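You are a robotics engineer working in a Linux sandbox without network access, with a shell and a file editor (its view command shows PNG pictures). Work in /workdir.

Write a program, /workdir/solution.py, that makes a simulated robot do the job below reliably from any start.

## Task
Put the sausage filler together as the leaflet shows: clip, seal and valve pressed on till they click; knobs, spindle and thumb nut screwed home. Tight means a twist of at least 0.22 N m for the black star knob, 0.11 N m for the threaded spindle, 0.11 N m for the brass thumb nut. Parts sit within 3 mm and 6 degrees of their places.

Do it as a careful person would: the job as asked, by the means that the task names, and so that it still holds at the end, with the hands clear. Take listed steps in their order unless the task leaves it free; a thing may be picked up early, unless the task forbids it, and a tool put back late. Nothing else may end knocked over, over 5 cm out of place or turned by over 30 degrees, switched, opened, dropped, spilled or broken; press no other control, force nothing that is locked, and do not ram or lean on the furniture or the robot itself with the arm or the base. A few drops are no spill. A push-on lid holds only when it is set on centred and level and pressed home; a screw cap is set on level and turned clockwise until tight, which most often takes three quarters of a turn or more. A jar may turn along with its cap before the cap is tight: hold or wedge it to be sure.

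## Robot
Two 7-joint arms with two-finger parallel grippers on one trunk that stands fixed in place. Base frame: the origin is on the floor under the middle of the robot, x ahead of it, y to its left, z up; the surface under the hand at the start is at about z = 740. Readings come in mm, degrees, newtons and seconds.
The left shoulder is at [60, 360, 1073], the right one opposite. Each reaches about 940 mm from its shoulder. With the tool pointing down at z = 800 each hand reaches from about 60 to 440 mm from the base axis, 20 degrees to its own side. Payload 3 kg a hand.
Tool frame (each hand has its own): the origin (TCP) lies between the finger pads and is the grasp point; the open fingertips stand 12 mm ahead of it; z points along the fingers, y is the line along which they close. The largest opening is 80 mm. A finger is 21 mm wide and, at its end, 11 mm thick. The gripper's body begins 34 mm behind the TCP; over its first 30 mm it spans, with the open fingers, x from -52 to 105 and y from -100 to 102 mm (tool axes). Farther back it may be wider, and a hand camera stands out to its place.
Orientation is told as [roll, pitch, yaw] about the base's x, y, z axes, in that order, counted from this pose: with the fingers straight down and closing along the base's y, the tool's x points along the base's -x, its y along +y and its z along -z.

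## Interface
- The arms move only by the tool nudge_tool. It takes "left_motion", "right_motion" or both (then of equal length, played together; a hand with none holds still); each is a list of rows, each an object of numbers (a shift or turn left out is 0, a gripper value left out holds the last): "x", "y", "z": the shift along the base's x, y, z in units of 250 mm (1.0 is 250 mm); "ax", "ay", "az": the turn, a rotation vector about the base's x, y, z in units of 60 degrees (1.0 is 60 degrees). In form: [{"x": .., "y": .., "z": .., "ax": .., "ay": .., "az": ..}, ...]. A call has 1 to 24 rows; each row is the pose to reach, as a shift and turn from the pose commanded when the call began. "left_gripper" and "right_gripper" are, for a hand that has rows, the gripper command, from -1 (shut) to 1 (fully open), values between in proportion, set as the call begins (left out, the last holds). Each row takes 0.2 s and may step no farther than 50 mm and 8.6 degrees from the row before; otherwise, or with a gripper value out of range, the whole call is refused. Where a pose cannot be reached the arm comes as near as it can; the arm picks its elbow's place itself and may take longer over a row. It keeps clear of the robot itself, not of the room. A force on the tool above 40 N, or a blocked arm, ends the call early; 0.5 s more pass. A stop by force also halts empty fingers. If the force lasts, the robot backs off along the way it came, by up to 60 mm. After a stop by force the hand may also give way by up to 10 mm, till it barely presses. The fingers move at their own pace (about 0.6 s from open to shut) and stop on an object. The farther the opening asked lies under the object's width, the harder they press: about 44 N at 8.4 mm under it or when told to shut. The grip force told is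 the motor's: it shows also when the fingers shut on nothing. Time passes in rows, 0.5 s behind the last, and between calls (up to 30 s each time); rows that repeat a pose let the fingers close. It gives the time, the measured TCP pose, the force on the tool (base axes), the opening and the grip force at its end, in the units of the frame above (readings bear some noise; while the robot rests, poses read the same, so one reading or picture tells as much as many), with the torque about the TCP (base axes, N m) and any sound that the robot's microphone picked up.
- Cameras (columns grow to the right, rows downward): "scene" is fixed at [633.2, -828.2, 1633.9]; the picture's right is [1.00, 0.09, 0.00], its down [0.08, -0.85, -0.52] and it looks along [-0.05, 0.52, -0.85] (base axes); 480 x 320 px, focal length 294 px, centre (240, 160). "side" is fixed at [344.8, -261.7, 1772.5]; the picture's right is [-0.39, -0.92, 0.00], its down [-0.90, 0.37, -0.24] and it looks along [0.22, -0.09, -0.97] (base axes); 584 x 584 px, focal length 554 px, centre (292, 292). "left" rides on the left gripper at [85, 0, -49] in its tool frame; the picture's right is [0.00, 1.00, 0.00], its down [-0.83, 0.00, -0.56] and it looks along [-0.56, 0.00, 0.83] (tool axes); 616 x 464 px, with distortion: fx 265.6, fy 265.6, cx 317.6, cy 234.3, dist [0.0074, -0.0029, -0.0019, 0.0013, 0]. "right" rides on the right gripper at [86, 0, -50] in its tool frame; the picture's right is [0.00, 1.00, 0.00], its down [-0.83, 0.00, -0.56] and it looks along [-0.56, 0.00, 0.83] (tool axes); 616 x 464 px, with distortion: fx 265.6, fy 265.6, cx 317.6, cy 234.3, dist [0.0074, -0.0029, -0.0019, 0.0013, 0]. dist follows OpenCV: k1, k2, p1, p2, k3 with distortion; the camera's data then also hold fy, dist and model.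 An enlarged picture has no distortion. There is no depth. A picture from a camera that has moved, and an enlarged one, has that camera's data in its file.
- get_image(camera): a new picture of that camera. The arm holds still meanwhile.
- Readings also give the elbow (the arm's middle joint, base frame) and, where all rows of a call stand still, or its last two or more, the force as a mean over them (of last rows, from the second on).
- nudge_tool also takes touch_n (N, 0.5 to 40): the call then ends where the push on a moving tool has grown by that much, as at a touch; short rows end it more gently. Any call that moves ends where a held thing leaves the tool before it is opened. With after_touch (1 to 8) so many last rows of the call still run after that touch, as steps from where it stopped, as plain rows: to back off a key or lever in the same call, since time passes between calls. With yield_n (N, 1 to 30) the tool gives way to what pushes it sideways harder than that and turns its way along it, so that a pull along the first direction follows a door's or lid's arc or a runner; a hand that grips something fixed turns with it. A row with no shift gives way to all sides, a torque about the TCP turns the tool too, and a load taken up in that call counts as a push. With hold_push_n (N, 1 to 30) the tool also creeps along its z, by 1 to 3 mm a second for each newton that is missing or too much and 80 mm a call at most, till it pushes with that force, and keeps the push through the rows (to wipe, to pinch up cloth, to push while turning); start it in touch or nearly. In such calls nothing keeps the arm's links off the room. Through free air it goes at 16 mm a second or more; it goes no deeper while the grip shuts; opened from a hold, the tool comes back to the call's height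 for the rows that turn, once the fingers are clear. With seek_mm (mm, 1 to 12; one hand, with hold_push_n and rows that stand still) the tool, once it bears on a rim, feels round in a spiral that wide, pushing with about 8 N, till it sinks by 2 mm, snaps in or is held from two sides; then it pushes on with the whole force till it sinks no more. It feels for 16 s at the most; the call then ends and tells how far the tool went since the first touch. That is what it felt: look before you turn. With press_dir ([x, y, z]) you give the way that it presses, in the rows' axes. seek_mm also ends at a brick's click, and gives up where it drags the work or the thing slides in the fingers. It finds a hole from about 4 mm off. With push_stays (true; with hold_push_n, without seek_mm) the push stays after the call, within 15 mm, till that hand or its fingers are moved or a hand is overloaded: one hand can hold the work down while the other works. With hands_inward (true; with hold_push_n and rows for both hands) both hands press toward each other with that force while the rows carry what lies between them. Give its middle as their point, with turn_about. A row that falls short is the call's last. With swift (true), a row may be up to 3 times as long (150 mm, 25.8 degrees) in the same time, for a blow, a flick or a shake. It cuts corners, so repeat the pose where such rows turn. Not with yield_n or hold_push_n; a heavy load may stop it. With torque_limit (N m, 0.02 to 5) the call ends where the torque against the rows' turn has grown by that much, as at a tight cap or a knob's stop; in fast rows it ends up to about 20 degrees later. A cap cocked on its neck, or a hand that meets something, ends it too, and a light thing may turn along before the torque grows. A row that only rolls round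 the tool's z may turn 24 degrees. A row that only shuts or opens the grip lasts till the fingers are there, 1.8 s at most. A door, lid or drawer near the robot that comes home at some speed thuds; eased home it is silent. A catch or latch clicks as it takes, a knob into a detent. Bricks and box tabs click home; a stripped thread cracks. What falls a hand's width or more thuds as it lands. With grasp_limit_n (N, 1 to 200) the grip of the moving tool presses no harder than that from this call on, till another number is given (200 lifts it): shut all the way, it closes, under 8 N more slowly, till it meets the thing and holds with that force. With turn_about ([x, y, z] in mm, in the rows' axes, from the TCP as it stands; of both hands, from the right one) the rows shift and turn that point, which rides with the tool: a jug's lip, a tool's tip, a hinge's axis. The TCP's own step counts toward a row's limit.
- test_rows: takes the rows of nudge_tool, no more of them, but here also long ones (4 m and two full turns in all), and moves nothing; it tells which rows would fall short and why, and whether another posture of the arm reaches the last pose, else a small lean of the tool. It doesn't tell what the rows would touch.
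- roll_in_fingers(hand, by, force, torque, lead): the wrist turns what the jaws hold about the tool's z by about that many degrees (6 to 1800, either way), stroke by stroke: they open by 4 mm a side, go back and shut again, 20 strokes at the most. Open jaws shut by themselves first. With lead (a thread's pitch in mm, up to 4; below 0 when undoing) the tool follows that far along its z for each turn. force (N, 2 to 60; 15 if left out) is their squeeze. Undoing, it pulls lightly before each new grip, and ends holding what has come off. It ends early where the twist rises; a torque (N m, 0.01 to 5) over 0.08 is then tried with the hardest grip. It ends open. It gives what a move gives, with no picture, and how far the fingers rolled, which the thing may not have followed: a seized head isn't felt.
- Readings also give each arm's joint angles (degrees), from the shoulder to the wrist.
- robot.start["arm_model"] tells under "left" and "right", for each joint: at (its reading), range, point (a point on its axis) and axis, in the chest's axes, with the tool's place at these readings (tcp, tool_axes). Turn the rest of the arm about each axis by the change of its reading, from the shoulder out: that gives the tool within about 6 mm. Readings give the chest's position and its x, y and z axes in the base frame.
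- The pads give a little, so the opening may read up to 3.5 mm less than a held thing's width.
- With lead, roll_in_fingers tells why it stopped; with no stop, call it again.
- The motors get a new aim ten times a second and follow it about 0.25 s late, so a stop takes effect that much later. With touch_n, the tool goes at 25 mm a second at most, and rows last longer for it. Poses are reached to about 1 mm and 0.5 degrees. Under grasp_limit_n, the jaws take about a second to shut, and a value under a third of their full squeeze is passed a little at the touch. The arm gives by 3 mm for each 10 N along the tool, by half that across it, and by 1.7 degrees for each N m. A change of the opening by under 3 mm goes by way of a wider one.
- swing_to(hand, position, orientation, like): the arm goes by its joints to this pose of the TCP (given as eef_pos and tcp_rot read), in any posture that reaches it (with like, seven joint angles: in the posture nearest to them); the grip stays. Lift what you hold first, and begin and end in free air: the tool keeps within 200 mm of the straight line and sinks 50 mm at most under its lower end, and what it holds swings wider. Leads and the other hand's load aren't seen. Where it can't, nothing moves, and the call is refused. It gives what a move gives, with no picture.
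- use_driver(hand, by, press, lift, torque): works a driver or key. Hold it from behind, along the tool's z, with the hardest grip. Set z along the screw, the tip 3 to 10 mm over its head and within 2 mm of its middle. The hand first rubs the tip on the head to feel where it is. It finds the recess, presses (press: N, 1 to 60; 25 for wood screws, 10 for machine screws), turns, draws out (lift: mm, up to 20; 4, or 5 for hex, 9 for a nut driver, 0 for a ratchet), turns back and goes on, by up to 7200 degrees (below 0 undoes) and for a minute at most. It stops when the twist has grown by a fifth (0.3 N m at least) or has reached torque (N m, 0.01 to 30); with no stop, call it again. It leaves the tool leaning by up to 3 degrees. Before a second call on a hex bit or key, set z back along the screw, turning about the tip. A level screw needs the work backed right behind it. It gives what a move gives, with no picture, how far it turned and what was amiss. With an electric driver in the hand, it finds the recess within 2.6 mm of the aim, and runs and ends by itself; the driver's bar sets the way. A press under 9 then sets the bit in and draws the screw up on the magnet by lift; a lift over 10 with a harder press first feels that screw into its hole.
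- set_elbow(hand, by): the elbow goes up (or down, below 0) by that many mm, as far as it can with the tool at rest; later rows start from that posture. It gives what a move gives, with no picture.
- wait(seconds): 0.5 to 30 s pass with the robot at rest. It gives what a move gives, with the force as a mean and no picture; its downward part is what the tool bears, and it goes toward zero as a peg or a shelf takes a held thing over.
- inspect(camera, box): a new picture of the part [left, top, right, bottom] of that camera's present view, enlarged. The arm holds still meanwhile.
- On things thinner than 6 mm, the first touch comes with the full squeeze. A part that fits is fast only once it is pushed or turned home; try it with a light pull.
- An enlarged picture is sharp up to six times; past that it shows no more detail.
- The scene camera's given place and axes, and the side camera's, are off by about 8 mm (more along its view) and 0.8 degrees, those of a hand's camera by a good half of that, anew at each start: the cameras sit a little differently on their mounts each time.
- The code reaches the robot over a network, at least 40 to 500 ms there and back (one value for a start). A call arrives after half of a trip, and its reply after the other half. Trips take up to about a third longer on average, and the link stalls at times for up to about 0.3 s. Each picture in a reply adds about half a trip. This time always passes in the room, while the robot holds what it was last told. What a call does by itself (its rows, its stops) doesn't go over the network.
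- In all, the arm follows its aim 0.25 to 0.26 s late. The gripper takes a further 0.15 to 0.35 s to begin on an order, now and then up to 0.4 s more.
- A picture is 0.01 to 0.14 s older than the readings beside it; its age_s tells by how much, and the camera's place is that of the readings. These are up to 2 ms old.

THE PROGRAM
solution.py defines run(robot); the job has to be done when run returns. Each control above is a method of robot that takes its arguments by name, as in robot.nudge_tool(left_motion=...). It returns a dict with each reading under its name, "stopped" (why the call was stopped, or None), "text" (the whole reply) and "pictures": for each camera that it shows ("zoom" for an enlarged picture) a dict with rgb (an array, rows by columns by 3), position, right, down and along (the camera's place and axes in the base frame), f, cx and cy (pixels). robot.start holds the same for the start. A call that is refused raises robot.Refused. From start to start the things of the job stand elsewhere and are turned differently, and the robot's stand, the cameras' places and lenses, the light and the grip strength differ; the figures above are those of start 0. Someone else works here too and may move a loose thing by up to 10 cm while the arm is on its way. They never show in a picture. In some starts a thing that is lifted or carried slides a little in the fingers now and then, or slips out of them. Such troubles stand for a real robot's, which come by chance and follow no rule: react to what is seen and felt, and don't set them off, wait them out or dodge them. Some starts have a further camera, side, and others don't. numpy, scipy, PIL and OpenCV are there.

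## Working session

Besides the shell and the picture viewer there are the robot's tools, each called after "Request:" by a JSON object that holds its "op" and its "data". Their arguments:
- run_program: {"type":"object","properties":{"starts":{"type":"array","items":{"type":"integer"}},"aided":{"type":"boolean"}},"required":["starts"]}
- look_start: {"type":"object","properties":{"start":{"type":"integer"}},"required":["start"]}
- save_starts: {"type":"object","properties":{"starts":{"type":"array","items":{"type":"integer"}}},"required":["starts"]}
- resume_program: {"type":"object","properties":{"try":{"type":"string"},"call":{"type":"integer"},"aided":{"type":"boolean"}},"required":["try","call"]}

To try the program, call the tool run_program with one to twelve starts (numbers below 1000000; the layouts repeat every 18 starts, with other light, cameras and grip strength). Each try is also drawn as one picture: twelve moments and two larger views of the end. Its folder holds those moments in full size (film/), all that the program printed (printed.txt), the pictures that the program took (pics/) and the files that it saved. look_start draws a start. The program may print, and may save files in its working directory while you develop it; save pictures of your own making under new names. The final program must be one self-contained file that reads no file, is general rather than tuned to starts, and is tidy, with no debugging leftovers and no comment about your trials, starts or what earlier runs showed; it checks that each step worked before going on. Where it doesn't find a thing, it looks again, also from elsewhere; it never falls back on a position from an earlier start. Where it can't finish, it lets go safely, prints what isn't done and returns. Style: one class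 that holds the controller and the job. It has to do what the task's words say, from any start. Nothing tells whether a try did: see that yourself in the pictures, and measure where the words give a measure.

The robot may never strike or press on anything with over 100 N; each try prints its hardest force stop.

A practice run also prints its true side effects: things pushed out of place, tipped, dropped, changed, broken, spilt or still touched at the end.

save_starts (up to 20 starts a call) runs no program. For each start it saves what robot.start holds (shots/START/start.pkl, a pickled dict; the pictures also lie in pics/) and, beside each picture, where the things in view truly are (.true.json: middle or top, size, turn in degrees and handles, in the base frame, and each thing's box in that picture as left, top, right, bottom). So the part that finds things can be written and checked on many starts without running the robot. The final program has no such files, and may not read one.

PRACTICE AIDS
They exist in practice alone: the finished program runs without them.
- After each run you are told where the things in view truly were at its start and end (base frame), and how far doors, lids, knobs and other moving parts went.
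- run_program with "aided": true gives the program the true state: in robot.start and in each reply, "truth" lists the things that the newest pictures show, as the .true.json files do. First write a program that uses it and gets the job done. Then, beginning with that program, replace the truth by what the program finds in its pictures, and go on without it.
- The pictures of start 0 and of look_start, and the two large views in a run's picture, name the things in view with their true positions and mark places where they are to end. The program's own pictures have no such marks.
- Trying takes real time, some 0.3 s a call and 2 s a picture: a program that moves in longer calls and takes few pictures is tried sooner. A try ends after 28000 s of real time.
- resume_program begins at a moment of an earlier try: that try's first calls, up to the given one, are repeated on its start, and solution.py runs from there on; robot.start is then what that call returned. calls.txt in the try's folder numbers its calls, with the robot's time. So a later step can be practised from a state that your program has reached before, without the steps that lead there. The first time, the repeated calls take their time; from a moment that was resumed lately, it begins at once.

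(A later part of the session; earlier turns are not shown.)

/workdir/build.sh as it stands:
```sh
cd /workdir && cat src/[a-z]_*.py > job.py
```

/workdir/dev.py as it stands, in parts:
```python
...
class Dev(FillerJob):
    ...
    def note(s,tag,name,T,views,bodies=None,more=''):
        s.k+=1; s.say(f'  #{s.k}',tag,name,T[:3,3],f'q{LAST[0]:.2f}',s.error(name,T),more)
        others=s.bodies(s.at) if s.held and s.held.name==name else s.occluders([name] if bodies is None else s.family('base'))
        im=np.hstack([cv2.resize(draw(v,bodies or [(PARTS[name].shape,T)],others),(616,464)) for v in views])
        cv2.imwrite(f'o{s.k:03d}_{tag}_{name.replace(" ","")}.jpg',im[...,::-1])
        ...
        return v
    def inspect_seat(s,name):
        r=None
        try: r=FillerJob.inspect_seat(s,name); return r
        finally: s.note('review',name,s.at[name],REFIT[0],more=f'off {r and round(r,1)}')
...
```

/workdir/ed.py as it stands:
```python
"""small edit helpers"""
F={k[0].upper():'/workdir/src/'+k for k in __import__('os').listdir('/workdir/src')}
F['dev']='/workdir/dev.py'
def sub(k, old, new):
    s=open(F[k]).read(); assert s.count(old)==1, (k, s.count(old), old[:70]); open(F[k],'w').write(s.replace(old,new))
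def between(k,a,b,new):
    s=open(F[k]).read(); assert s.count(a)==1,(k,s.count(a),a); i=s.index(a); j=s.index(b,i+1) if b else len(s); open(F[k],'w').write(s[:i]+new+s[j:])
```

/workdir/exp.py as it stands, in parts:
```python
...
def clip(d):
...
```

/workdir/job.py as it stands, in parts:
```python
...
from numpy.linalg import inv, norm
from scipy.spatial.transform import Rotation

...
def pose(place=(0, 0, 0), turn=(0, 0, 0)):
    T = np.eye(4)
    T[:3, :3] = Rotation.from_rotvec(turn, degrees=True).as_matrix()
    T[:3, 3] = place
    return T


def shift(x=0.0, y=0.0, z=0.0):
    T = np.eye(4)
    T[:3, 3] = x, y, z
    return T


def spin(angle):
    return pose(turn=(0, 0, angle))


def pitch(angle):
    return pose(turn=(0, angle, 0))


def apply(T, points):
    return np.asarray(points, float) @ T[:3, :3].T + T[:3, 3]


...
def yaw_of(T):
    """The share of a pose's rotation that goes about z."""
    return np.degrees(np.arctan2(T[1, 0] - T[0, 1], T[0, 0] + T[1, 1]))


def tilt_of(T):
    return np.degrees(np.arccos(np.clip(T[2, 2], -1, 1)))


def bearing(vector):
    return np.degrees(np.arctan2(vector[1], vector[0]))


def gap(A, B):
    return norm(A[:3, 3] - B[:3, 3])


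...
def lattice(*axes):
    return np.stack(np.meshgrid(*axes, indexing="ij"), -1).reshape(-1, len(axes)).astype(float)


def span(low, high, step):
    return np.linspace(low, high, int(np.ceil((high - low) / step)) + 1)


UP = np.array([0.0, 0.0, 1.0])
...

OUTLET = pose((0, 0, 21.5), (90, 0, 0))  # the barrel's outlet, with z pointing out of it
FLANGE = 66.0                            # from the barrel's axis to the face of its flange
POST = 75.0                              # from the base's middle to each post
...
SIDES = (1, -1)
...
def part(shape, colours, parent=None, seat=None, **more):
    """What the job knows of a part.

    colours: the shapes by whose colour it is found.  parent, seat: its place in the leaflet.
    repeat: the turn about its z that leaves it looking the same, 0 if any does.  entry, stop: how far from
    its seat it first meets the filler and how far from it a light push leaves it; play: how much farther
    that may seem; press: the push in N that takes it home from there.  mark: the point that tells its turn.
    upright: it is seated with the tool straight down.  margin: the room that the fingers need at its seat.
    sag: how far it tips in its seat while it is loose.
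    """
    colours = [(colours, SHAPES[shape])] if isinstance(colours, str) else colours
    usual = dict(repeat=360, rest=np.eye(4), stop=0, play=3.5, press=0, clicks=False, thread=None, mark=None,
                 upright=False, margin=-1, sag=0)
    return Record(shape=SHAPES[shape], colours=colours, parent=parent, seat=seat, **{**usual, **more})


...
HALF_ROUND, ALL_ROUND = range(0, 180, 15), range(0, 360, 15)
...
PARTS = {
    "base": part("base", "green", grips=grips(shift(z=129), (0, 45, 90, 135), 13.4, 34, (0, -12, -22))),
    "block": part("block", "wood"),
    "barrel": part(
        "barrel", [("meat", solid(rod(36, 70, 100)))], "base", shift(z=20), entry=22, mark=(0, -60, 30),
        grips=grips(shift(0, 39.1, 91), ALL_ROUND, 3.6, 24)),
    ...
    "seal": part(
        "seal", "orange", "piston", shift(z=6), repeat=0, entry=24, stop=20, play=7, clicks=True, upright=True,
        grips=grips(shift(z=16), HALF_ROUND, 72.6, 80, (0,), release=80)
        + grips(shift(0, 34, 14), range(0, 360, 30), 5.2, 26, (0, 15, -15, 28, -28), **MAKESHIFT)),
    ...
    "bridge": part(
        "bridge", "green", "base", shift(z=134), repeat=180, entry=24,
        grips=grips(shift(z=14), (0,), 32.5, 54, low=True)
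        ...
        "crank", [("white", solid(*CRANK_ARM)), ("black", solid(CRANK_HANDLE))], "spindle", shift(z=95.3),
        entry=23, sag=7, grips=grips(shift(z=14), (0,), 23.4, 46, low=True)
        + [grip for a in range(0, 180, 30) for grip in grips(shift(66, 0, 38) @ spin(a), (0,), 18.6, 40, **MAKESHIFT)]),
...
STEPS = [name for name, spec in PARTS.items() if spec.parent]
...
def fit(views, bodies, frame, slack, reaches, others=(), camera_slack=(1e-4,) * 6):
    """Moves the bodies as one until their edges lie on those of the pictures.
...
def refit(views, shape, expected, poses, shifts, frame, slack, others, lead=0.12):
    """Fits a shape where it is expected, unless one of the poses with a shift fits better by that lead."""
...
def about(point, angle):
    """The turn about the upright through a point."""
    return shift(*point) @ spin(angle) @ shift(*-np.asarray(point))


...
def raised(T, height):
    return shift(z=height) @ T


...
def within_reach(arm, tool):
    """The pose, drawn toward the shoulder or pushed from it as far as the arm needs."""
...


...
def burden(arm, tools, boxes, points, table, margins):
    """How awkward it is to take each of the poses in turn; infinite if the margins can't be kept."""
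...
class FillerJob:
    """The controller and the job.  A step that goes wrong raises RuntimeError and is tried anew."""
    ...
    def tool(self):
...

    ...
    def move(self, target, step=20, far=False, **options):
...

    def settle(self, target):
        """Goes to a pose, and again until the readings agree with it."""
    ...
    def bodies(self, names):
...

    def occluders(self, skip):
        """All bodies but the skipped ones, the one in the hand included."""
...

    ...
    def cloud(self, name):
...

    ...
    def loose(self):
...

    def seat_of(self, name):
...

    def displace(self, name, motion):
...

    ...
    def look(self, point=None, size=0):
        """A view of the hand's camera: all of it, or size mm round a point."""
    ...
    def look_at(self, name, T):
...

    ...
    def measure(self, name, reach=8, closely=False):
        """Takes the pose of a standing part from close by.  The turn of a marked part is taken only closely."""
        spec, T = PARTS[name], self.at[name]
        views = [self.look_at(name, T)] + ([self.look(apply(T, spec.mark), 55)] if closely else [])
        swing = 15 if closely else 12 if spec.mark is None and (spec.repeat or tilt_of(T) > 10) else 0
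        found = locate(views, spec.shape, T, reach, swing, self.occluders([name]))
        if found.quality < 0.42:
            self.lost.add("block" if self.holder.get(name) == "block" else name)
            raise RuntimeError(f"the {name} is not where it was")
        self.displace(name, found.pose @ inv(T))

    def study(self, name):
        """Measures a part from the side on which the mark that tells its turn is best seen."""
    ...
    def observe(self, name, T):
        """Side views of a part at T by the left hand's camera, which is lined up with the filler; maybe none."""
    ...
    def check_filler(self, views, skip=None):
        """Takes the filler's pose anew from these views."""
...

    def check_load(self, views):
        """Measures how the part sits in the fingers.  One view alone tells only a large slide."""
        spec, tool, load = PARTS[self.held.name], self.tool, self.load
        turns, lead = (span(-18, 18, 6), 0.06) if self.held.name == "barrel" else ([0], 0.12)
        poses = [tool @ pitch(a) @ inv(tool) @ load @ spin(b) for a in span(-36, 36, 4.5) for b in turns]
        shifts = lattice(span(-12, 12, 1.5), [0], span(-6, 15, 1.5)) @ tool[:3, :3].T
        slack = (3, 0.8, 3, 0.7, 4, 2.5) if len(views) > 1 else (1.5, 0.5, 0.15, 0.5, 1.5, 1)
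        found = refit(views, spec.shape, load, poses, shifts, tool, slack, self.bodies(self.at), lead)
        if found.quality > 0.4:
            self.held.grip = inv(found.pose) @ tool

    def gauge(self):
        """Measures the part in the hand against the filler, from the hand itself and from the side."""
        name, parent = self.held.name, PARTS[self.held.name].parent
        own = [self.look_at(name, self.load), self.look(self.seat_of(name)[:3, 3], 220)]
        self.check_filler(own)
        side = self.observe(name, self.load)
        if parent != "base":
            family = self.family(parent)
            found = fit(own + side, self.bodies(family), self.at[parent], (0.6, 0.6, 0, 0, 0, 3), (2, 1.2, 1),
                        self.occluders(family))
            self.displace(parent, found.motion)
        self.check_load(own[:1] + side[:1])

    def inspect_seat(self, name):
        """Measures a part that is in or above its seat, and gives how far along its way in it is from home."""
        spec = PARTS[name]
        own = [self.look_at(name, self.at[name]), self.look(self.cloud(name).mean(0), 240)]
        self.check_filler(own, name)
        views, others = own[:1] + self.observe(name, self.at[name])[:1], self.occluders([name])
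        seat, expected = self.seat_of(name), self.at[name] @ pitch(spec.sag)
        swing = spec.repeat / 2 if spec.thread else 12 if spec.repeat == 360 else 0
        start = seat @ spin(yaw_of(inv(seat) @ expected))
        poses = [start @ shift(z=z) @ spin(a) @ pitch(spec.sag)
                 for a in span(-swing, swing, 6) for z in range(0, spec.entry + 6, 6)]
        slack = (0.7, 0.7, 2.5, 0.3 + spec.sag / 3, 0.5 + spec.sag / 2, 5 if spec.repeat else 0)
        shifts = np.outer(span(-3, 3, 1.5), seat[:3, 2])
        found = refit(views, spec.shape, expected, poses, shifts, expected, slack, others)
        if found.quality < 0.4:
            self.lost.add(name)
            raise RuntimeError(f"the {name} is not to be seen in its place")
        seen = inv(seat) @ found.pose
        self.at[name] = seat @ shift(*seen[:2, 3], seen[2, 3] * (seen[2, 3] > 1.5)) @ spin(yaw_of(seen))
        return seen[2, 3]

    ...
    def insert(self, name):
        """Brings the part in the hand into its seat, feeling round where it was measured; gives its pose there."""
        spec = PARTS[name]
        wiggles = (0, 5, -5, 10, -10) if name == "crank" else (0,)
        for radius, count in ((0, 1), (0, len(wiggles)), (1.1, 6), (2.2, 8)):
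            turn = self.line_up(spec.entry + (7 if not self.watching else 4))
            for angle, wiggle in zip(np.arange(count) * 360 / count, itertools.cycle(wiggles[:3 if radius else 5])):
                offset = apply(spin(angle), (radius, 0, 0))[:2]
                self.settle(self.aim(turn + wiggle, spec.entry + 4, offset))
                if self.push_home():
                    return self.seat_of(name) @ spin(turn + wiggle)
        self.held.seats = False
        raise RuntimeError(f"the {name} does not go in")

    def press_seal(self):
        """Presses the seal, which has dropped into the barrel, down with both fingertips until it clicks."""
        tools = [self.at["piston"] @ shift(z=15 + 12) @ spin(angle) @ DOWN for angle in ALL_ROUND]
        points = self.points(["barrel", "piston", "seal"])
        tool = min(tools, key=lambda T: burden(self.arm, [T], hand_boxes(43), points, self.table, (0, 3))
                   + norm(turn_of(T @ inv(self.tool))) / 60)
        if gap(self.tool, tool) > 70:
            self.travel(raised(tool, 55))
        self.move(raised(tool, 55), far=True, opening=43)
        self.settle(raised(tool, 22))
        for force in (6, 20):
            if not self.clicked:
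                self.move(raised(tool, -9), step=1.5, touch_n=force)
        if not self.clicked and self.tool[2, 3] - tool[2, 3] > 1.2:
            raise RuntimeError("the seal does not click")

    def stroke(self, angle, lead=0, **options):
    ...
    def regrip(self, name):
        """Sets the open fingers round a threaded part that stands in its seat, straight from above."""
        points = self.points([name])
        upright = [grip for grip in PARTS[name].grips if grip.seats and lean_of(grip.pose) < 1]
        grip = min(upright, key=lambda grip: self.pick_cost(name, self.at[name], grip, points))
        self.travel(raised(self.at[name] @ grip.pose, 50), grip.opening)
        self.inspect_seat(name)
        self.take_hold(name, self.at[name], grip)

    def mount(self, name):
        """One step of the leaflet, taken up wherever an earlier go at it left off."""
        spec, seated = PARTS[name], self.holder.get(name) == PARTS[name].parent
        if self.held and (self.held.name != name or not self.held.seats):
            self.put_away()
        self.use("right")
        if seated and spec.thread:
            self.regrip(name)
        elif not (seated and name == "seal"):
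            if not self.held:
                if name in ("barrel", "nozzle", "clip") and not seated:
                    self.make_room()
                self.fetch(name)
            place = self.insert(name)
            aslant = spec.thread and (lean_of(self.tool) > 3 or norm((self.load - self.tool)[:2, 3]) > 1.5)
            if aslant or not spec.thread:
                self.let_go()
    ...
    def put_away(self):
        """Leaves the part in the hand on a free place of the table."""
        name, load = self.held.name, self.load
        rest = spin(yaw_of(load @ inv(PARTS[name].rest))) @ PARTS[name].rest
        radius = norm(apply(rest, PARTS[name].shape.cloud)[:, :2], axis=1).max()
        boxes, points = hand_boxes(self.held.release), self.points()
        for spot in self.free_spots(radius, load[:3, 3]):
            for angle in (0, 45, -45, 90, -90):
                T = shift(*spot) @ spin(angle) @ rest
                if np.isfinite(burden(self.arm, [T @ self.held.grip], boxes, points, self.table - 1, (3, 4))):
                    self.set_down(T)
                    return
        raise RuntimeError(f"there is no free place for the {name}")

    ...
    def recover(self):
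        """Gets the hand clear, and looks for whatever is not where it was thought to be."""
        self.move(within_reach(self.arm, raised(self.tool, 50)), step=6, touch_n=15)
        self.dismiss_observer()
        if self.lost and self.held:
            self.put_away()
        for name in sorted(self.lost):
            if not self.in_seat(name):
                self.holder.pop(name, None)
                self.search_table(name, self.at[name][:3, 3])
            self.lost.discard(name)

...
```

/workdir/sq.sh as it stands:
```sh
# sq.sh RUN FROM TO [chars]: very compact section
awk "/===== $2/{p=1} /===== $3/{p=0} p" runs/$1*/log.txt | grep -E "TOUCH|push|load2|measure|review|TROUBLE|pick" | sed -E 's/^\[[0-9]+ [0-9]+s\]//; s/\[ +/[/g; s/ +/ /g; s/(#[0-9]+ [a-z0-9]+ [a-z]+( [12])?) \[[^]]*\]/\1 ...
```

View /workdir/runs/033_start34/film.png

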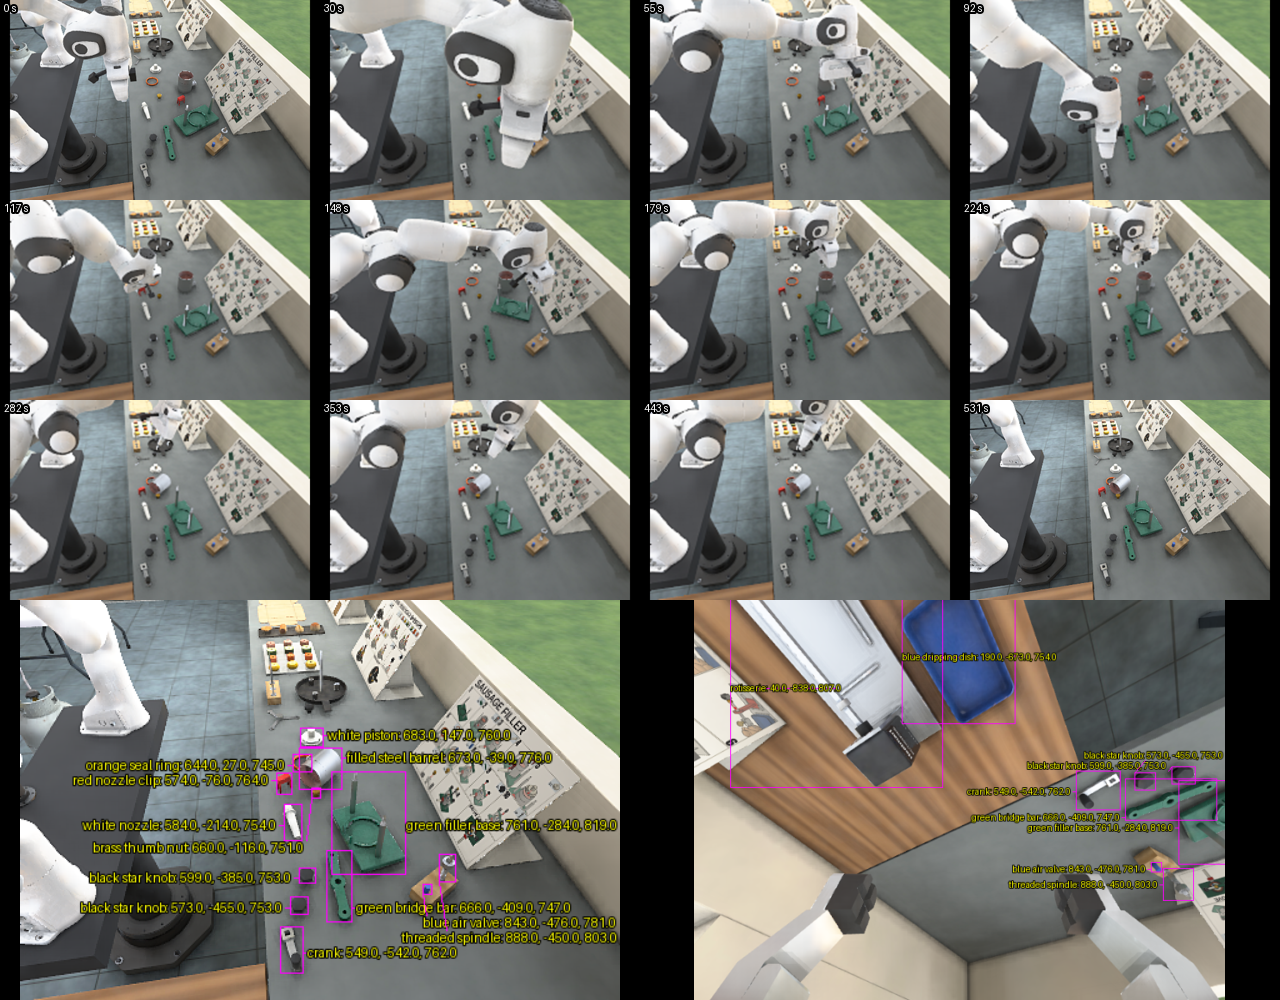

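```bash
cd /workdir && for f in runs/03[123]*/log.txt; do grep -B3 "TROUBLE.*slipped" $f | grep -E "left the tool|slipped" | sed -E 's/\[[0-9]+ [0-9]+s\]//; s/ +/ /g; s/ F .*stopped in/ /; s/\(right hand.*//; s/!!!!! TROUBLE the//; s/slipped.*/;/' | tr '\n' ' ' | sed "s|^|${f:5:11} |"; echo; done | grep .; sh sq.sh 033_start28 bridge knob 200 | head -30
```

```text
032_start11  [562. -24.3 927. ] w 0.2  row 7    piston ;  [520.8 98. 923.6] w 0.1  row 7    seal ;  [ 392.1 -280.7 985. ] w 0.1  row 12    crank ; 
032_start13   nut ; 
032_start14  [ 569.1 -333. 952.5] w 0.0  row 11    knob 2 ; 
032_start9/   crank ;  [ 690.9 -296.3 1055.5] w 0.0  row 11    nut ;  [ 671.6 -333.3 1055.4] w 0.2  row 8    nut ; 
033_start26  [473.7 -50.7 922. ] w 0.0  row 7    seal ;  [ 514.6 -614.8 950.9] w 0.0  row 8    knob 1 ;  [ 427.7 -592.3 982.2] w 0.1  row 12    nut ; 
033_start28  [ 499.7 -421.9 930. ] w 0.0  row 6    clip ;  [525.5 11.2 954.9] w 0.0  row 9    piston ;   bridge ;  [ 584.2 -142.7 927.4] w 0.0  row 1    bridge ; 
033_start32  [ 590.6 -190. 951.9] w 0.0  row 17    knob 2 ; 
033_start34   barrel ;  [780.8 -84.9 975.9] w 0.0  row 8    barrel ; 
033_start35   bridge ;  [ 519.2 -442.7 906.2] w 0.0  row 7    knob 1 ; 
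 pick bridge right w32.5 twist -46 lean 0 
#53 measure bridge q0.70 err [0.7 0.1 0. ] yaw -0.6   
#57 load2 bridge q0.70 err [-0.1 -0.4 0.8] yaw -0.8 tilt 0.4/0 slid [0.2 0. -0.9] [-0.5 0. 0.2] z911.3 z911.3  False; 
#60 load2 bridge q0.85 err [-0.7 0. 0.1] yaw -1.0 tilt 0.2/1 slid [-0.7 0.1 1.1] [-0.2 0.1 0. ] z911.4 z911.2 z911.2 z911.3  False; 
#63 load2 bridge q0.75 err [-0.2 1.5 0.4] yaw -0.2 tilt 0.2/1 slid [0.1 -0. -0.3] [-0.2 -0.1 0. ] z912. z910.5 z911. z911.1  False; z911.7 z911.7  False; z911.7 z911.4  False; z910.5 z907.4 z905.6 z90
#66 load2 bridge q0.78 err [0.5 0.6 0.4] yaw -0.2 tilt 1.4/2 slid [0.2 -0. 0.4] [-0. -1.3 0.3] z911.8 z912.6  False; z912.2 z912.3  False; z911.8 z912.5  False; z912.5 z913.3  False; z911.1 z911.3 z90
#68 measure bridge q0.77 err [1. 0.6 0. ] yaw -1.0    pick bridge right w32.5 twist 85 lean 0 
#69 measure bridge q0.77 err [0.2 -1.1 0. ] yaw -1.0    !!!!! TROUBLE the bridge slipped out of the fingers  pick bridge right w32.5 twist -96 lean 0 
#70 measure bridge q0.78 err [-0.7 0.9 0. ] yaw -0.4   
#74 load2 bridge q0.84 err [-0. -0.7 -0.2] yaw -1.2 tilt 0.5/0 slid [-0.1 0.1 -0.9] [-0.4 0.4 0.1] z910.4 z910.9  False; 
#77 load2 bridge q0.72 err [-2.4 0.1 0. ] yaw -1.1 tilt 0.3/1 slid [-0.2 -0. -0.2] [-0.3 0.1 0. ] z911.9 z911.8  False; 
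#80 load2 bridge q0.80 err [-1. 0.6 0.5] yaw -1.0 tilt 0.1/1 slid [-0.1 0. 0.2] [0.1 0. -0. ] z911.1 z911.1  False; z909.6 z909.6 z909.6 z910.  False; z908.5 z908.4 z907.8 z907.1  False; z906.9 z905.9
#83 load2 bridge q0.76 err [-1. 0.9 0.1] yaw -0.8 tilt 4.9/5 slid [1.1 -0.1 0.2] [-0.4 -5. 0.6] 
#86 load2 bridge q0.77 err [-0.8 0.5 0. ] yaw -0.6 tilt 0.6/1 slid [-0.5 0.1 -0.4] [-0.5 -0.2 0.1] z910.9 z910.7  False; z911.6 z911.6  False; z910.2 z910.1  False; z909.6 z909.8 z909.6 z909.5  False;
#89 review bridge q0.32 err [1.6 1.2 -14. ] yaw -2.9 tilt 0.0/9 off None 
#92 review bridge q0.37 err [2. 0.3 -14. ] yaw -2.9 tilt 0.0/9 off None 
#95 review bridge q0.27 err [0.8 0.2 -14. ] yaw -2.9 tilt 0.0/9 off None 
#98 review bridge q0.30 err [0.7 0.5 -14. ] yaw -2.9 tilt 0.0/9 off None 
#101 review bridge q0.38 err [1.4 -0.9 -14. ] yaw -2.9 tilt 0.0/9 off None 
```

```bash
cd /workdir && awk '/===== bridge/{p=1} p' runs/033_start28/log.txt | grep -E "filler|side|load2" | head -15 | sed -E 's/ +/ /g' | cut -c1-190; for s in 32 35; do awk '/===== nut/{p=1} p' runs/033_start$s/log.txt | grep -E "TOUCH|pull|push|load2|filler" | sed -E 's/ +/ /g; s/^\[[0-9]+ [0-9]+s\]//; s/w 2.*touch_n.: //' | cut -c1-150 | head -32; done; grep -h "study spindle" runs/033*/log.txt | cut -c1-150
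```

```text
[399 729s] #55 filler base [ 581.7 -142. 740. ] q0.57 err [ 0.9 1.5 -0. ] yaw 1.1 tilt 0.0/0 moved [-0.5 1.3] -0.3
[404 740s] #56 side base [ 581.7 -142. 740. ] q0.65 err [ 0.9 1.5 -0. ] yaw 1.1 tilt 0.0/0 cam [ 567.9 244.4 1017.1] [-4.3 1.8 2.3]
[404 740s] #57 load2 bridge [ 581.9 -143.4 905.8] q0.70 err [-0.1 -0.4 0.8] yaw -0.8 tilt 0.4/0 slid [ 0.2 0. -0.9] [-0.5 0. 0.2]
[411 749s] #58 filler base [ 581.8 -141.4 740. ] q0.69 err [ 1. 2.1 -0. ] yaw 0.9 tilt 0.0/0 moved [0.1 0.6] -0.2
[413 749s] #59 side base [ 581.8 -141.4 740. ] q0.76 err [ 1. 2.1 -0. ] yaw 0.9 tilt 0.0/0 cam [ 570.8 245.3 1013.1] [-0.7 1.4 -0.9]
[413 749s] #60 load2 bridge [ 582.2 -141.9 901.1] q0.85 err [-0.7 0. 0.1] yaw -1.0 tilt 0.2/1 slid [-0.7 0.1 1.1] [-0.2 0.1 0. ]
[423 764s] #61 filler base [ 581.7 -140.5 740. ] q0.72 err [ 0.9 2.9 -0. ] yaw 1.0 tilt 0.0/0 moved [-0.1 0.9] 0.1
[425 764s] #62 side base [ 581.7 -140.5 740. ] q0.69 err [ 0.9 2.9 -0. ] yaw 1.0 tilt 0.0/0 cam [ 568.7 243.2 1016. ] [-1.4 -0.3 1. ]
[425 764s] #63 load2 bridge [ 581.8 -141.4 902.4] q0.75 err [-0.2 1.5 0.4] yaw -0.2 tilt 0.2/1 slid [ 0.1 -0. -0.3] [-0.2 -0.1 0. ]
[471 838s] #64 filler base [ 582.1 -141. 740. ] q0.72 err [ 1.3 2.5 -0. ] yaw 0.8 tilt 0.0/0 moved [ 0.4 -0.4] -0.2
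[473 838s] #65 side base [ 582.1 -141. 740. ] q0.73 err [ 1.3 2.5 -0. ] yaw 0.8 tilt 0.0/0 cam [ 572.2 246.3 1012.3] [ 1. 1.4 -1.4]
[473 838s] #66 load2 bridge [ 581.7 -140.4 901.4] q0.78 err [0.5 0.6 0.4] yaw -0.2 tilt 1.4/2 slid [ 0.2 -0. 0.4] [-0. -1.3 0.3]
[571 1006s] #72 filler base [ 582.2 -142. 740. ] q0.50 err [ 0.4 2.5 -0. ] yaw -0.1 tilt 0.0/0 moved [ 0.1 -1. ] 0.2
[576 1016s] #73 side base [ 582.2 -142. 740. ] q0.75 err [ 0.4 2.5 -0. ] yaw -0.1 tilt 0.0/0 cam [ 577.9 243.6 1015.1] [0.9 0.5 0.9]
[576 1016s] #74 load2 bridge [ 581.9 -140.7 905.8] q0.84 err [-0. -0.7 -0.2] yaw -1.2 tilt 0.5/0 slid [-0.1 0.1 -0.9] [-0.4 0.4 0.1]
 #122 filler base [ 645.7 -124.7 740. ] q0.68 err [0. 0.4 0. ] yaw -0.7 tilt 0.0/0 moved [-0.7 0.5] -0.2
 #124 load2 nut [ 647.3 -122.9 994.3] q0.96 err [-0.7 1.2 0.3] yaw 0.0 tilt 0.2/0 slid [-0. -0.3 0.3] [-0.2 -0.1 -0.2]
 [ 646.1 -122.6 1009.8] 3} stopped in row 7 TOUCH
 [ 646.1 -122.6 1009.8] 4} stopped in row 5 TOUCH
 push False [ 0.1 0.1 13.3]
 #125 filler base [ 645.7 -125.6 740. ] q0.73 err [-0.1 -0.6 0. ] yaw -0.2 tilt 0.0/0 moved [-0.1 -0.9] 0.5
 #127 load2 nut [ 647.4 -122.4 991.9] q0.92 err [0.4 0.6 0.9] yaw 0.0 tilt 0.2/0 slid [ 0.5 -0. -0.4] [-0.2 -0. -0. ]
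 [ 644.7 -123.6 1009.5] 3} stopped in row 10 TOUCH
 [ 645.1 -123.6 1009.8] 4} stopped in row 3 TOUCH
 push False [-0.1 0.1 12.1]
 #128 filler base [ 645.2 -125.5 740. ] q0.75 err [-0.5 -0.4 0. ] yaw -0.2 tilt 0.0/0 moved [-0.5 0.1] -0.0
 #130 load2 nut [ 646.3 -123.7 991.6] q0.98 err [-1.7 0.3 0.6] yaw 0.0 tilt 0.1/1 slid [-0.3 0.2 0.1] [ 0. -0. -0.5]
 [ 646.5 -122.8 1009.5] 3} stopped in row 7 TOUCH
 [ 646.5 -122.7 1009.5] 4} stopped in row 4 TOUCH
 push False [ 1.5 -0. 13.1]
 [ 644.3 -122.6 1010.8] 3} stopped in row 9 TOUCH
 [ 644.5 -122.7 1010.8] 4} stopped in row 5 TOUCH
 push False [ 0.4 0.9 12.9]
 [ 644. -123.3 1010.3] 3} stopped in row 8 TOUCH
 [ 644. -123.5 1010.1] 4} stopped in row 4 TOUCH
 push False [-0.5 0.6 13. ]
 [ 645.1 -125.1 1006.3] 3} stopped in row 10 TOUCH
 [ 646.1 -124.1 1005.7] 3} stopped in row 5 TOUCH
 pull True
 push True [-1.1 -0.6 5.8]
 #131 filler base [ 644.9 -125. 740. ] q0.82 err [-0.8 0.1 0. ] yaw -0.6 tilt 0.0/0 moved [-0.3 0.5] -0.3
 #101 filler base [ 728.1 -248.5 740. ] q0.47 err [ 1.1 -0.9 0. ] yaw 0.6 tilt 0.0/0 moved [-0.7 0.4] 0.2
 #103 load2 nut [ 731.2 -250.8 995.3] q0.99 err [0.1 1.2 1.3] yaw 0.0 tilt 0.4/0 slid [ 0.9 -0.3 -0.7] [0.1 0.4 0.7]
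 [ 727.9 -252.3 1009. ] 3} stopped in row 8 TOUCH
 [ 727.9 -252.3 1009. ] 4} stopped in row 6 TOUCH
 push False [-0.1 -0.2 12.5]
 #104 filler base [ 727.9 -247.8 740. ] q0.56 err [ 0.9 -0.1 0. ] yaw 0.8 tilt 0.0/0 moved [-0.2 0.7] 0.2
 #106 load2 nut [ 729.7 -251. 992.7] q1.00 err [0.6 1. 0.7] yaw 0.0 tilt 0.1/0 slid [ 0.4 0.1 -0.7] [0.1 0. 0.3]
 [ 728.2 -251.2 1008.2] 3} stopped in row 9 TOUCH
 [ 728.3 -251.2 1008.2] 4} stopped in row 7 TOUCH
 push False [ 0.3 -0.1 12.9]
 #107 filler base [ 727.2 -247.6 740. ] q0.65 err [0.2 0. 0. ] yaw 0.7 tilt 0.0/0 moved [-0.7 0.1] -0.0
 #109 load2 nut [ 728.9 -249.8 991.3] q1.00 err [-0. 0.1 0.3] yaw 0.0 tilt 0.4/0 slid [ 0.1 -0.1 0.3] [ 0.1 -0.4 0.2]
 [ 727.7 -249.7 1007.7] 3} stopped in row 9 TOUCH
 [ 727.5 -250.1 1008. ] 4} stopped in row 3 TOUCH
 push False [ 0.7 0.3 12.8]
 [ 727.6 -248.1 1007. ] 3} stopped in row 8 TOUCH
 [ 727.9 -247.7 1006.7] 4} stopped in row 7 TOUCH
 push False [ 0.5 1.4 12.5]
 [ 727. -249.3 1007.6] 3} stopped in row 11 TOUCH
 [ 726.8 -247.3 1005.9] 4} stopped in row 5 TOUCH
 [ 726.6 -247.4 1005.9] 6} stopped in row 8 TOUCH
 [ 726.6 -247.4 1005.9] 9} stopped in row 9 TOUCH
 [ 728.8 -248.8 1004.6] 3} stopped in row 6 TOUCH
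 pull True
 push True [-0.3 -0. 6.4]
 #110 filler base [ 728.1 -248.9 740. ] q0.71 err [ 1. -1.3 0. ] yaw 0.5 tilt 0.0/0 moved [ 0.8 -1.2] -0.3
 #113 filler base [ 727. -248.7 740. ] q0.72 err [-0.1 -0.1 0. ] yaw 0.5 tilt 0.0/0 moved [-1.1 0.2] 0.0
[592 1304s]   #87 study spindle [ 687.8 -337.6  870. ] q0.92 err [-0.2 -1.6 -0.3] yaw -0.7 tilt 0.0/0 
[675 1232s]   #99 study spindle [ 491.3 -195.3  870. ] q0.96 err [-0.7  1.7 -0.2] yaw -0.2 tilt 0.0/0 
[732 1266s]   #106 study spindle [ 522.1 -347.8  872.3] q0.88 err [0.1 0.2 2. ] yaw -0.8 tilt 0.0/0 
[722 1312s]   #107 study spindle [ 645.5 -123.1  870. ] q0.92 err [-0.5  1.9 -0.2] yaw -1.3 tilt 0.0/0 
[678 1164s]   #90 study spindle [ 727.6 -249.7  870. ] q0.93 err [-0.4 -1.7 -0.2] yaw 4.4 tilt 0.0/0 
```

```bash
cd /workdir && cat mont.py; python mont.py 2 1 0 runs/033_start28/o055* runs/033_start28/o056* >/dev/null; cp m.png m1.png; python - <<'E'
import cv2,numpy as np
a=cv2.imread('m1.png'); b=cv2.imread([f for f in __import__('glob').glob('runs/033_start28/o057*')][0])
print(a.shape,b.shape); cv2.imwrite('m.png',np.vstack([a[:,:1232],b]))
E
```

```text
import sys
from PIL import Image, ImageDraw
def mont(files,cols,out='m.png',scale=1,rot=0):
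    ims=[Image.open(f).convert('RGB').rotate(rot) for f in files]
    ims=[i.resize((int(i.width*scale),int(i.height*scale)),Image.LANCZOS) for i in ims]
    w=max(i.width for i in ims);h=max(i.height for i in ims)
    W=Image.new('RGB',(w*cols,h*((len(ims)+cols-1)//cols)))
    for k,i in enumerate(ims):
        ImageDraw.Draw(i).text((3,3),files[k].split('/')[-1],fill=(255,255,0))
        W.paste(i,((k%cols)*w,(k//cols)*h))
    W.save(out)
if __name__=='__main__':
    mont(sys.argv[4:],int(sys.argv[1]),scale=float(sys.argv[2]),rot=int(sys.argv[3]))
(464, 1232, 3) (464, 1232, 3)
```

View /workdir/m.png

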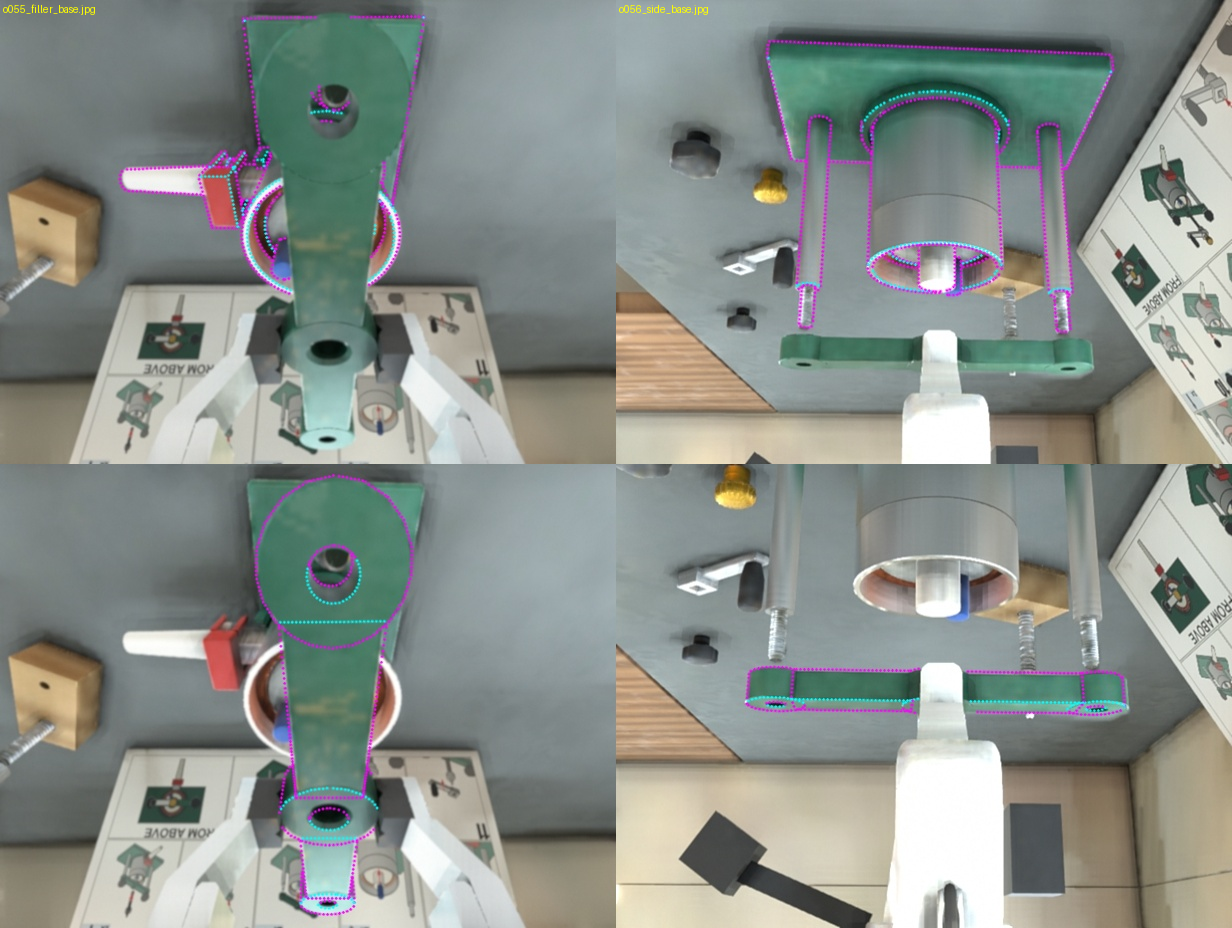

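```bash
cd /workdir && for s in 20 33; do awk '/===== seal/{p=1} p' runs/033_start$s/log.txt | head -9 | sed -E 's/ +/ /g; s/^\[[0-9]+ [0-9]+s\]//' | cut -c1-170; done;  grep -h "load2 seal" runs/03[123]*/log.txt | sed -E 's/.*(q[0-9.]+ err[^]]*\]).*slid/\1/; s/\] \[[^]]*\]$/]/' | tr -s ' ' | tr '\n' ';'
```

```text
 ===== seal real 421s
 pick seal right w72.6 twist -120 lean 0
 #42 measure seal [618.5 -37.9 740. ] q0.93 err [0.5 0.1 0.5] yaw 0.0 tilt 0.0/0 
 #43 load1 seal [618.8 -37.9 772.7] q0.84 err [ 0.8 -0.8 -1.8] yaw 0.0 tilt 1.5/1 slid [-0.1 0.3 -0.2] [ 0.2 -1.3 -0. ]
 #44 filler base [ 754.8 -216.9 740. ] q0.71 err [ 0.1 1.1 -0. ] yaw 0.0 tilt 0.0/0 moved [ 0.6 -0.3] -0.0
 #45 side base [ 754.8 -216.9 740. ] q0.88 err [ 0.1 1.1 -0. ] yaw 0.0 tilt 0.0/0 cam [620.6 138.3 973.3] [-1.1 -1.4 0.2]
 #46 load2 seal [ 752.9 -216. 870.3] q0.93 err [-0.1 0.9 0.8] yaw 0.0 tilt 1.0/1 slid [ 2. -0.1 -3. ] [0.1 1. 0.1]
 !!!!! TROUBLE the seal has slid too far in the fingers
 ===== seal real 465s
 ===== seal real 423s
 pick seal right w72.6 twist -123 lean 0
 #38 measure seal [499. -75. 740.] q0.89 err [-0. 1. 0.5] yaw 0.0 tilt 0.0/0 
 #39 load1 seal [501.1 -76.5 772.1] q0.80 err [ 0. -0.4 -1.4] yaw 0.0 tilt 1.6/0 slid [-2. 0.1 -0.2] [ 0.2 -1.5 0. ]
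 #40 filler base [ 679.8 -182.4 740. ] q0.90 err [ 0.6 1.1 -0. ] yaw -0.3 tilt 0.0/0 moved [0.7 0.1] 0.0
 #41 side base [ 679.8 -182.4 740. ] q0.87 err [ 0.6 1.1 -0. ] yaw -0.3 tilt 0.0/0 cam [464.8 132.7 974. ] [-1.5 -1.2 0.2]
 #42 load2 seal [ 674.4 -180.6 871. ] q0.82 err [-2.5 2.4 1.5] yaw 0.0 tilt 2.2/2 slid [ 4.2 0.4 -3.9] [0.1 2.2 0.5]
 !!!!! TROUBLE the seal has slid too far in the fingers
 ===== seal real 471s
q0.84 err [-1.5 -0.4 -0.6] [-0.1 0.1 0.5];q0.79 err [ 0.4 -1.4 0.5] [ 0.6 -0.2 -0.9];q0.84 err [ 0.3 0.5 -0.1] [ 0.5 -0.3 -0.4];q0.81 err [-0.1 0.5 -0.6] [ 0.3 -0.1 -1.1];q0.83 err [-0.6 0. -0.3] [-0.1 -0.1 -0. ];q0.95 err [-0.5 1. -0. ] [ 0.4 0.3 -0.5];q0.92 err [-0.9 0.3 0.1] [ 0.3 -0. -0.4];q0.85 err [-1.4 -1. 0.8] [-0. -0. -0.3];q0.90 err [-1.4 -0.7 -0. ] [ 0.3 -0.3 -0.6];q0.93 err [-0.5 0.6 0.8] [ 0.3 0.3 -0.4];q0.87 err [-0.9 0.1 0.1] [ 0.5 -0. -0.5];q0.88 err [-0.2 0.5 1.2] [ 0.7 -0.2 -0.7];q0.75 err [-1.3 -0. 0.4] [ 0.4 0.2 -0.7];q0.89 err [ 1. -1.6 0.5] [ 0.7 -0.1 -1. ];q0.88 err [-1. 0.2 0.8] [ 0.7 -0.1 -1.1];q0.83 err [-1.8 -1.2 -0.8] [ 0.4 0. -0.7];q0.86 err [-1.2 -1.4 0.7] [ 0.9 0.1 -1.1];q0.90 err [ 0.2 0.6 -0.1] [ 0.4 0. -1.4];q0.93 err [-0.1 0.9 0.8] [ 2. -0.1 -3. ];q0.92 err [-0.2 -1.1 0.6] [ 0.8 -0. -0.9];q0.90 err [-0. 0.7 0.5] [-0. -0. -0.1];q0.82 err [-0.5 0.4 -0.3] [ 0.6 -0.1 -0.8];q0.87 err [-0.9 -0.7 0.6] [ 1.2 -0.3 -1.2];q0.82 err [-2.5 2.4 1.5] [ 4.2 0.4 -3.9];q0.88 err [ 0.6 -1.2 0.5] [ 0.4 -0.2 -0.9];
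```

```bash
cd /workdir && cat > e2.py <<'E'
from ed import *
# A seal
sub('C','''stop=20, play=7, clicks=True, upright=True,
        grips=grips(shift(z=16), HALF_ROUND''','''stop=20, play=7, clicks=True, upright=True,
        margin=-5, grips=grips(shift(z=16), HALF_ROUND''')
sub('I','''                T = shift(*spot) @ spin(angle) @ rest
                if np.isfinite(burden(self.arm, [T @ self.held.grip], boxes, points, self.table - 1, (3, 4))):
''','''                T = shift(*spot) @ spin(angle) @ rest
                if np.isfinite(burden(self.arm, [T @ self.held.grip], boxes, points, self.table - 7, (3, 4))):
''')
sub('I','''        self.move(within_reach(self.arm, raised(self.tool, 50)), step=6, touch_n=15)
''','''        height = np.clip(self.table + 330 - self.tool[2, 3], 0, 50)
        self.move(within_reach(self.arm, raised(self.tool, height)), step=6, touch_n=15)
''')
sub('I','''        if not self.clicked and self.tool[2, 3] - tool[2, 3] > 1.2:
            raise''','''        if not self.clicked and self.tool[2, 3] - tool[2, 3] > 1.2:
            self.at["seal"] = raised(self.seat_of("seal"), self.tool[2, 3] - tool[2, 3])
            raise''')
sub('I','''        elif not (seated and name == "seal"):''','''        elif not (seated and name == "seal" and gap(self.at[name], self.seat_of(name)) < 21):''')
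# B study only turns a seated part
sub('G','''        self.displace(name, found.pose @ inv(T))

    def study''','''        seated = closely and name in self.holder
        self.displace(name, about(T[:3, 3], yaw_of(found.pose @ inv(T))) if seated else found.pose @ inv(T))

    def study''')
sub('G','''        self.at[name] = seat @ shift(*seen[:2, 3], seen[2, 3] * (seen[2, 3] > 1.5)) @ spin(yaw_of(seen))
''','''        place = seen[:3, 3] * (not spec.thread, not spec.thread, seen[2, 3] > 1.5)
        self.at[name] = seat @ shift(*place) @ spin(yaw_of(seen))
''')
# C bridge
sub('G','''    def check_load(self, views):''','''    def check_posts(self):
        """Takes the filler's pose from the tips of its posts, with the bridge held where it hides neither."""
        start, base = self.tool, self.at["base"]
        self.settle(within_reach(self.arm, shift(*45 * base[:3, 1] + 75 * UP) @ start))
        views = [self.look(apply(base, (side * POST, 0, 140)), 55) for side in SIDES]
        found = fit(views, self.bodies(["base"]), base, (1, 2, 0, 0, 0, 2), (4, 3, 2, 1.2, 1), self.occluders(["base"]))
        self.settle(start)
        if found.quality > 0.4:
            self.displace("base", found.motion)

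    def check_load(self, views):''')
sub('G','''        self.check_filler(own)
        side =''','''        self.check_filler(own)
        if name == "bridge":
            self.check_posts()
        side =''')
sub('I','''        wiggles = (0, 5, -5, 10, -10) if name == "crank" else (0,)
''','''        wiggles = spec.wiggle * np.array((0, 1, -1, 2, -2) if spec.wiggle else (0,))
''')
sub('C','upright=False, margin=-1, sag=0)','upright=False, margin=-1, wiggle=0, sags=(0,))')
sub('C','    sag: how far it tips in its seat while it is loose.\n','    wiggle: the step by which other turns are tried if it does not go in.  sags: how it may tip in its seat.\n')
sub('C','entry=23, sag=7, grips','entry=23, wiggle=5, sags=(7,), grips')
sub('C','shift(z=134), repeat=180, entry=24,','shift(z=134), repeat=180, entry=24, wiggle=1.1, sags=(0, 8, -8),')
# D
between('G','    def inspect_seat(self, name):','        place = seen[:3, 3]','''    def inspect_seat(self, name, least=0.4):
        """Measures a part that is in or above its seat, and gives how far along its way in it is from home."""
        spec = PARTS[name]
        own = [self.look_at(name, self.at[name]), self.look(self.cloud(name).mean(0), 240)]
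        self.check_filler(own, name)
        views, others = own[:1] + self.observe(name, self.at[name])[:1], self.occluders([name])
        seat, expected, sag = self.seat_of(name), self.at[name] @ pitch(spec.sags[0]), max(spec.sags)
        swing = spec.repeat / 2 if spec.thread else 12 if spec.repeat == 360 else 0
        start = seat @ spin(yaw_of(inv(seat) @ expected))
        poses = [start @ shift(z=z) @ spin(a) @ pitch(b)
                 for z, a, b in lattice(range(0, spec.entry + 6, 6), span(-swing, swing, 6), spec.sags)]
        slack = (0.7, 0.7, 2.5, 0.3 + sag / 3, 0.5 + sag / 2, 5 if spec.repeat else 0)
        shifts = np.outer(span(-3, 3, 1.5), seat[:3, 2])
        found = refit(views, spec.shape, expected, poses, shifts, expected, slack, others)
        if found.quality < least:
            self.lost.add(name)
            raise RuntimeError(f"the {name} is not to be seen in its place")
        seen = inv(seat) @ found.pose
''')
sub('I','''            self.inspect_seat(name)
        except RuntimeError:''','''            self.inspect_seat(name, least=0.57)
        except RuntimeError:''')
sub('dev','''    def inspect_seat(s,name):
        r=None
        try: r=FillerJob.inspect_seat(s,name); return r''','''    def check_posts(s):
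        b=s.at['base']; FillerJob.check_posts(s); s.note('posts','base',s.at['base'],[s.view],s.bodies(['base']),f"moved {(s.at['base']-b)[:2,3]} {yaw_of(s.at['base']@inv(b)):.1f}")
    def inspect_seat(s,name,**k):
        r=None
        try: r=FillerJob.inspect_seat(s,name,**k); return r''')
E
python e2.py && sh build.sh && python -c "import dev" && awk 'length>120{print FILENAME": "FNR}' src/*.py; ls runs/033_start34/pics | wc -l; ls runs/033_start34/pics | sed -n '60,70p'; grep -c . runs/033_start34/views.txt
```

```text
234
117_zoom.png
119_zoom.json
119_zoom.png
132_zoom.json
132_zoom.png
135_zoom.json
135_zoom.png
137_zoom.json
137_zoom.png
142_zoom.json
142_zoom.png
113
```

```bash
cd /workdir && cat > e3.py <<'E'
from ed import *
sub('A','from scipy.spatial.transform import Rotation','from scipy.spatial import ConvexHull\nfrom scipy.spatial.transform import Rotation')
sub('A','''OUTLET = pose(''','''def rested(shape, T):
    """A shape turned as at T, with its middle over the origin and its lowest point at that level."""
    points = apply(T, shape.vertices)
    return shift(*-(points.min(0) + points.max(0))[:2] / 2, -points[:, 2].min()) @ T


def postures(shape, turned):
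    """The ways in which a shape can lie on something level.  turned: it looks the same all round its z."""
    planes, middle, found = ConvexHull(shape.vertices).equations, shape.cloud.mean(0), []
    heights = -planes @ (*middle, 1)
    feet = middle + heights[:, None] * planes[:, :3]
    stable = (feet @ planes[:, :3].T + planes[:, 3]).max(1) < 0.8
    for down in planes[stable][heights[stable].argsort(), :3]:
        T = pitch(np.degrees(np.arccos(-down[2].clip(-1, 1)))) @ spin(0 if turned else -bearing(down))
        if all(T[2, :3] @ other[2, :3] < (0.98 if turned else 0.9) for other in found):
            found.append(rested(shape, T))
    return found


OUTLET = pose(''') if False else None
sub('B','''OUTLET = pose(''','''def rested(shape, T):
    """A shape turned as at T, with its middle over the origin and its lowest point at that level."""
    points = apply(T, shape.vertices)
    return shift(*-(points.min(0) + points.max(0))[:2] / 2, -points[:, 2].min()) @ T


def postures(shape, turned):
    """The ways in which a shape can lie on something level.  turned: it looks the same all round its z."""
    planes, middle, found = ConvexHull(shape.vertices).equations, shape.cloud.mean(0), []
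    heights = -planes @ (*middle, 1)
    feet = middle + heights[:, None] * planes[:, :3]
    stable = (feet @ planes[:, :3].T + planes[:, 3]).max(1) < 0.8
    for down in planes[stable][heights[stable].argsort(), :3]:
        T = pitch(np.degrees(np.arccos(-down[2].clip(-1, 1)))) @ spin(0 if turned else -bearing(down))
        if all(T[2, :3] @ other[2, :3] < (0.98 if turned else 0.9) for other in found):
            found.append(rested(shape, T))
    return found


OUTLET = pose(''')
E
grep -n "^OUTLET" src/*.py; python e3.py; sh build.sh; python - <<'E'
from job import *
np.set_printoptions(precision=2,suppress=True)
for n in STEPS:
    sp=PARTS[n]; t=__import__('time').time(); P=postures(sp.shape, sp.repeat<=90)
    print(n,sp.shape.cloud.mean(0),[(round(tilt_of(T)),round(bearing(-T[2,:2]))) for T in P],round(__import__('time').time()-t,2))
E
```

```text
src/b_shapes.py:3:OUTLET = pose((0, 0, 21.5), (90, 0, 0))  # the barrel's outlet, with z pointing out of it
barrel [ 0.   -5.23 47.97] [(90, -22), (90, -158), (90, 5), (90, 175), (90, 35), (90, 145), (90, 65), (90, 115), (0, -180), (110, -65), (110, -115), (180, 0)] 0.01
nozzle [ 0.03  0.15 17.08] [(97, 0), (0, -180), (180, 0)] 0.0
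clip [-0.05 -0.22 25.33] [(90, -90), (90, 90), (90, -180), (90, 0), (180, 0), (0, -180)] 0.0
piston [ 0.2   0.08 10.25] [(0, -180), (127, 45), (128, 9), (127, -25), (128, 81), (128, -63), (127, 115), (128, -99), (128, 153), (127, -135), (128, -171), (180, 0)] 0.0
seal [0.   0.04 4.5 ] [(0, -180), (180, 0), (90, 0)] 0.0
valve [ 0.16  0.2  16.55] [(90, 0), (180, 0), (0, -180)] 0.0
bridge [0.03 0.09 5.83] [(0, -180), (180, 0), (90, 87), (90, -87)] 0.0
knob 1 [ 0.    0.22 16.24] [(180, 0), (61, 0), (90, 0), (0, -180)] 0.0
knob 2 [ 0.    0.22 16.24] [(180, 0), (61, 0), (90, 0), (0, -180)] 0.0
spindle [ 0.06  0.18 62.4 ] [(86, 0), (180, 0), (0, -180)] 0.0
crank [41.81 -0.1  15.46] [(90, -88), (90, 88), (0, -180), (156, 180), (90, 0)] 0.0
nut [ 0.02  0.15 14.28] [(180, 0), (74, 0), (90, 0), (0, -180)] 0.0
```

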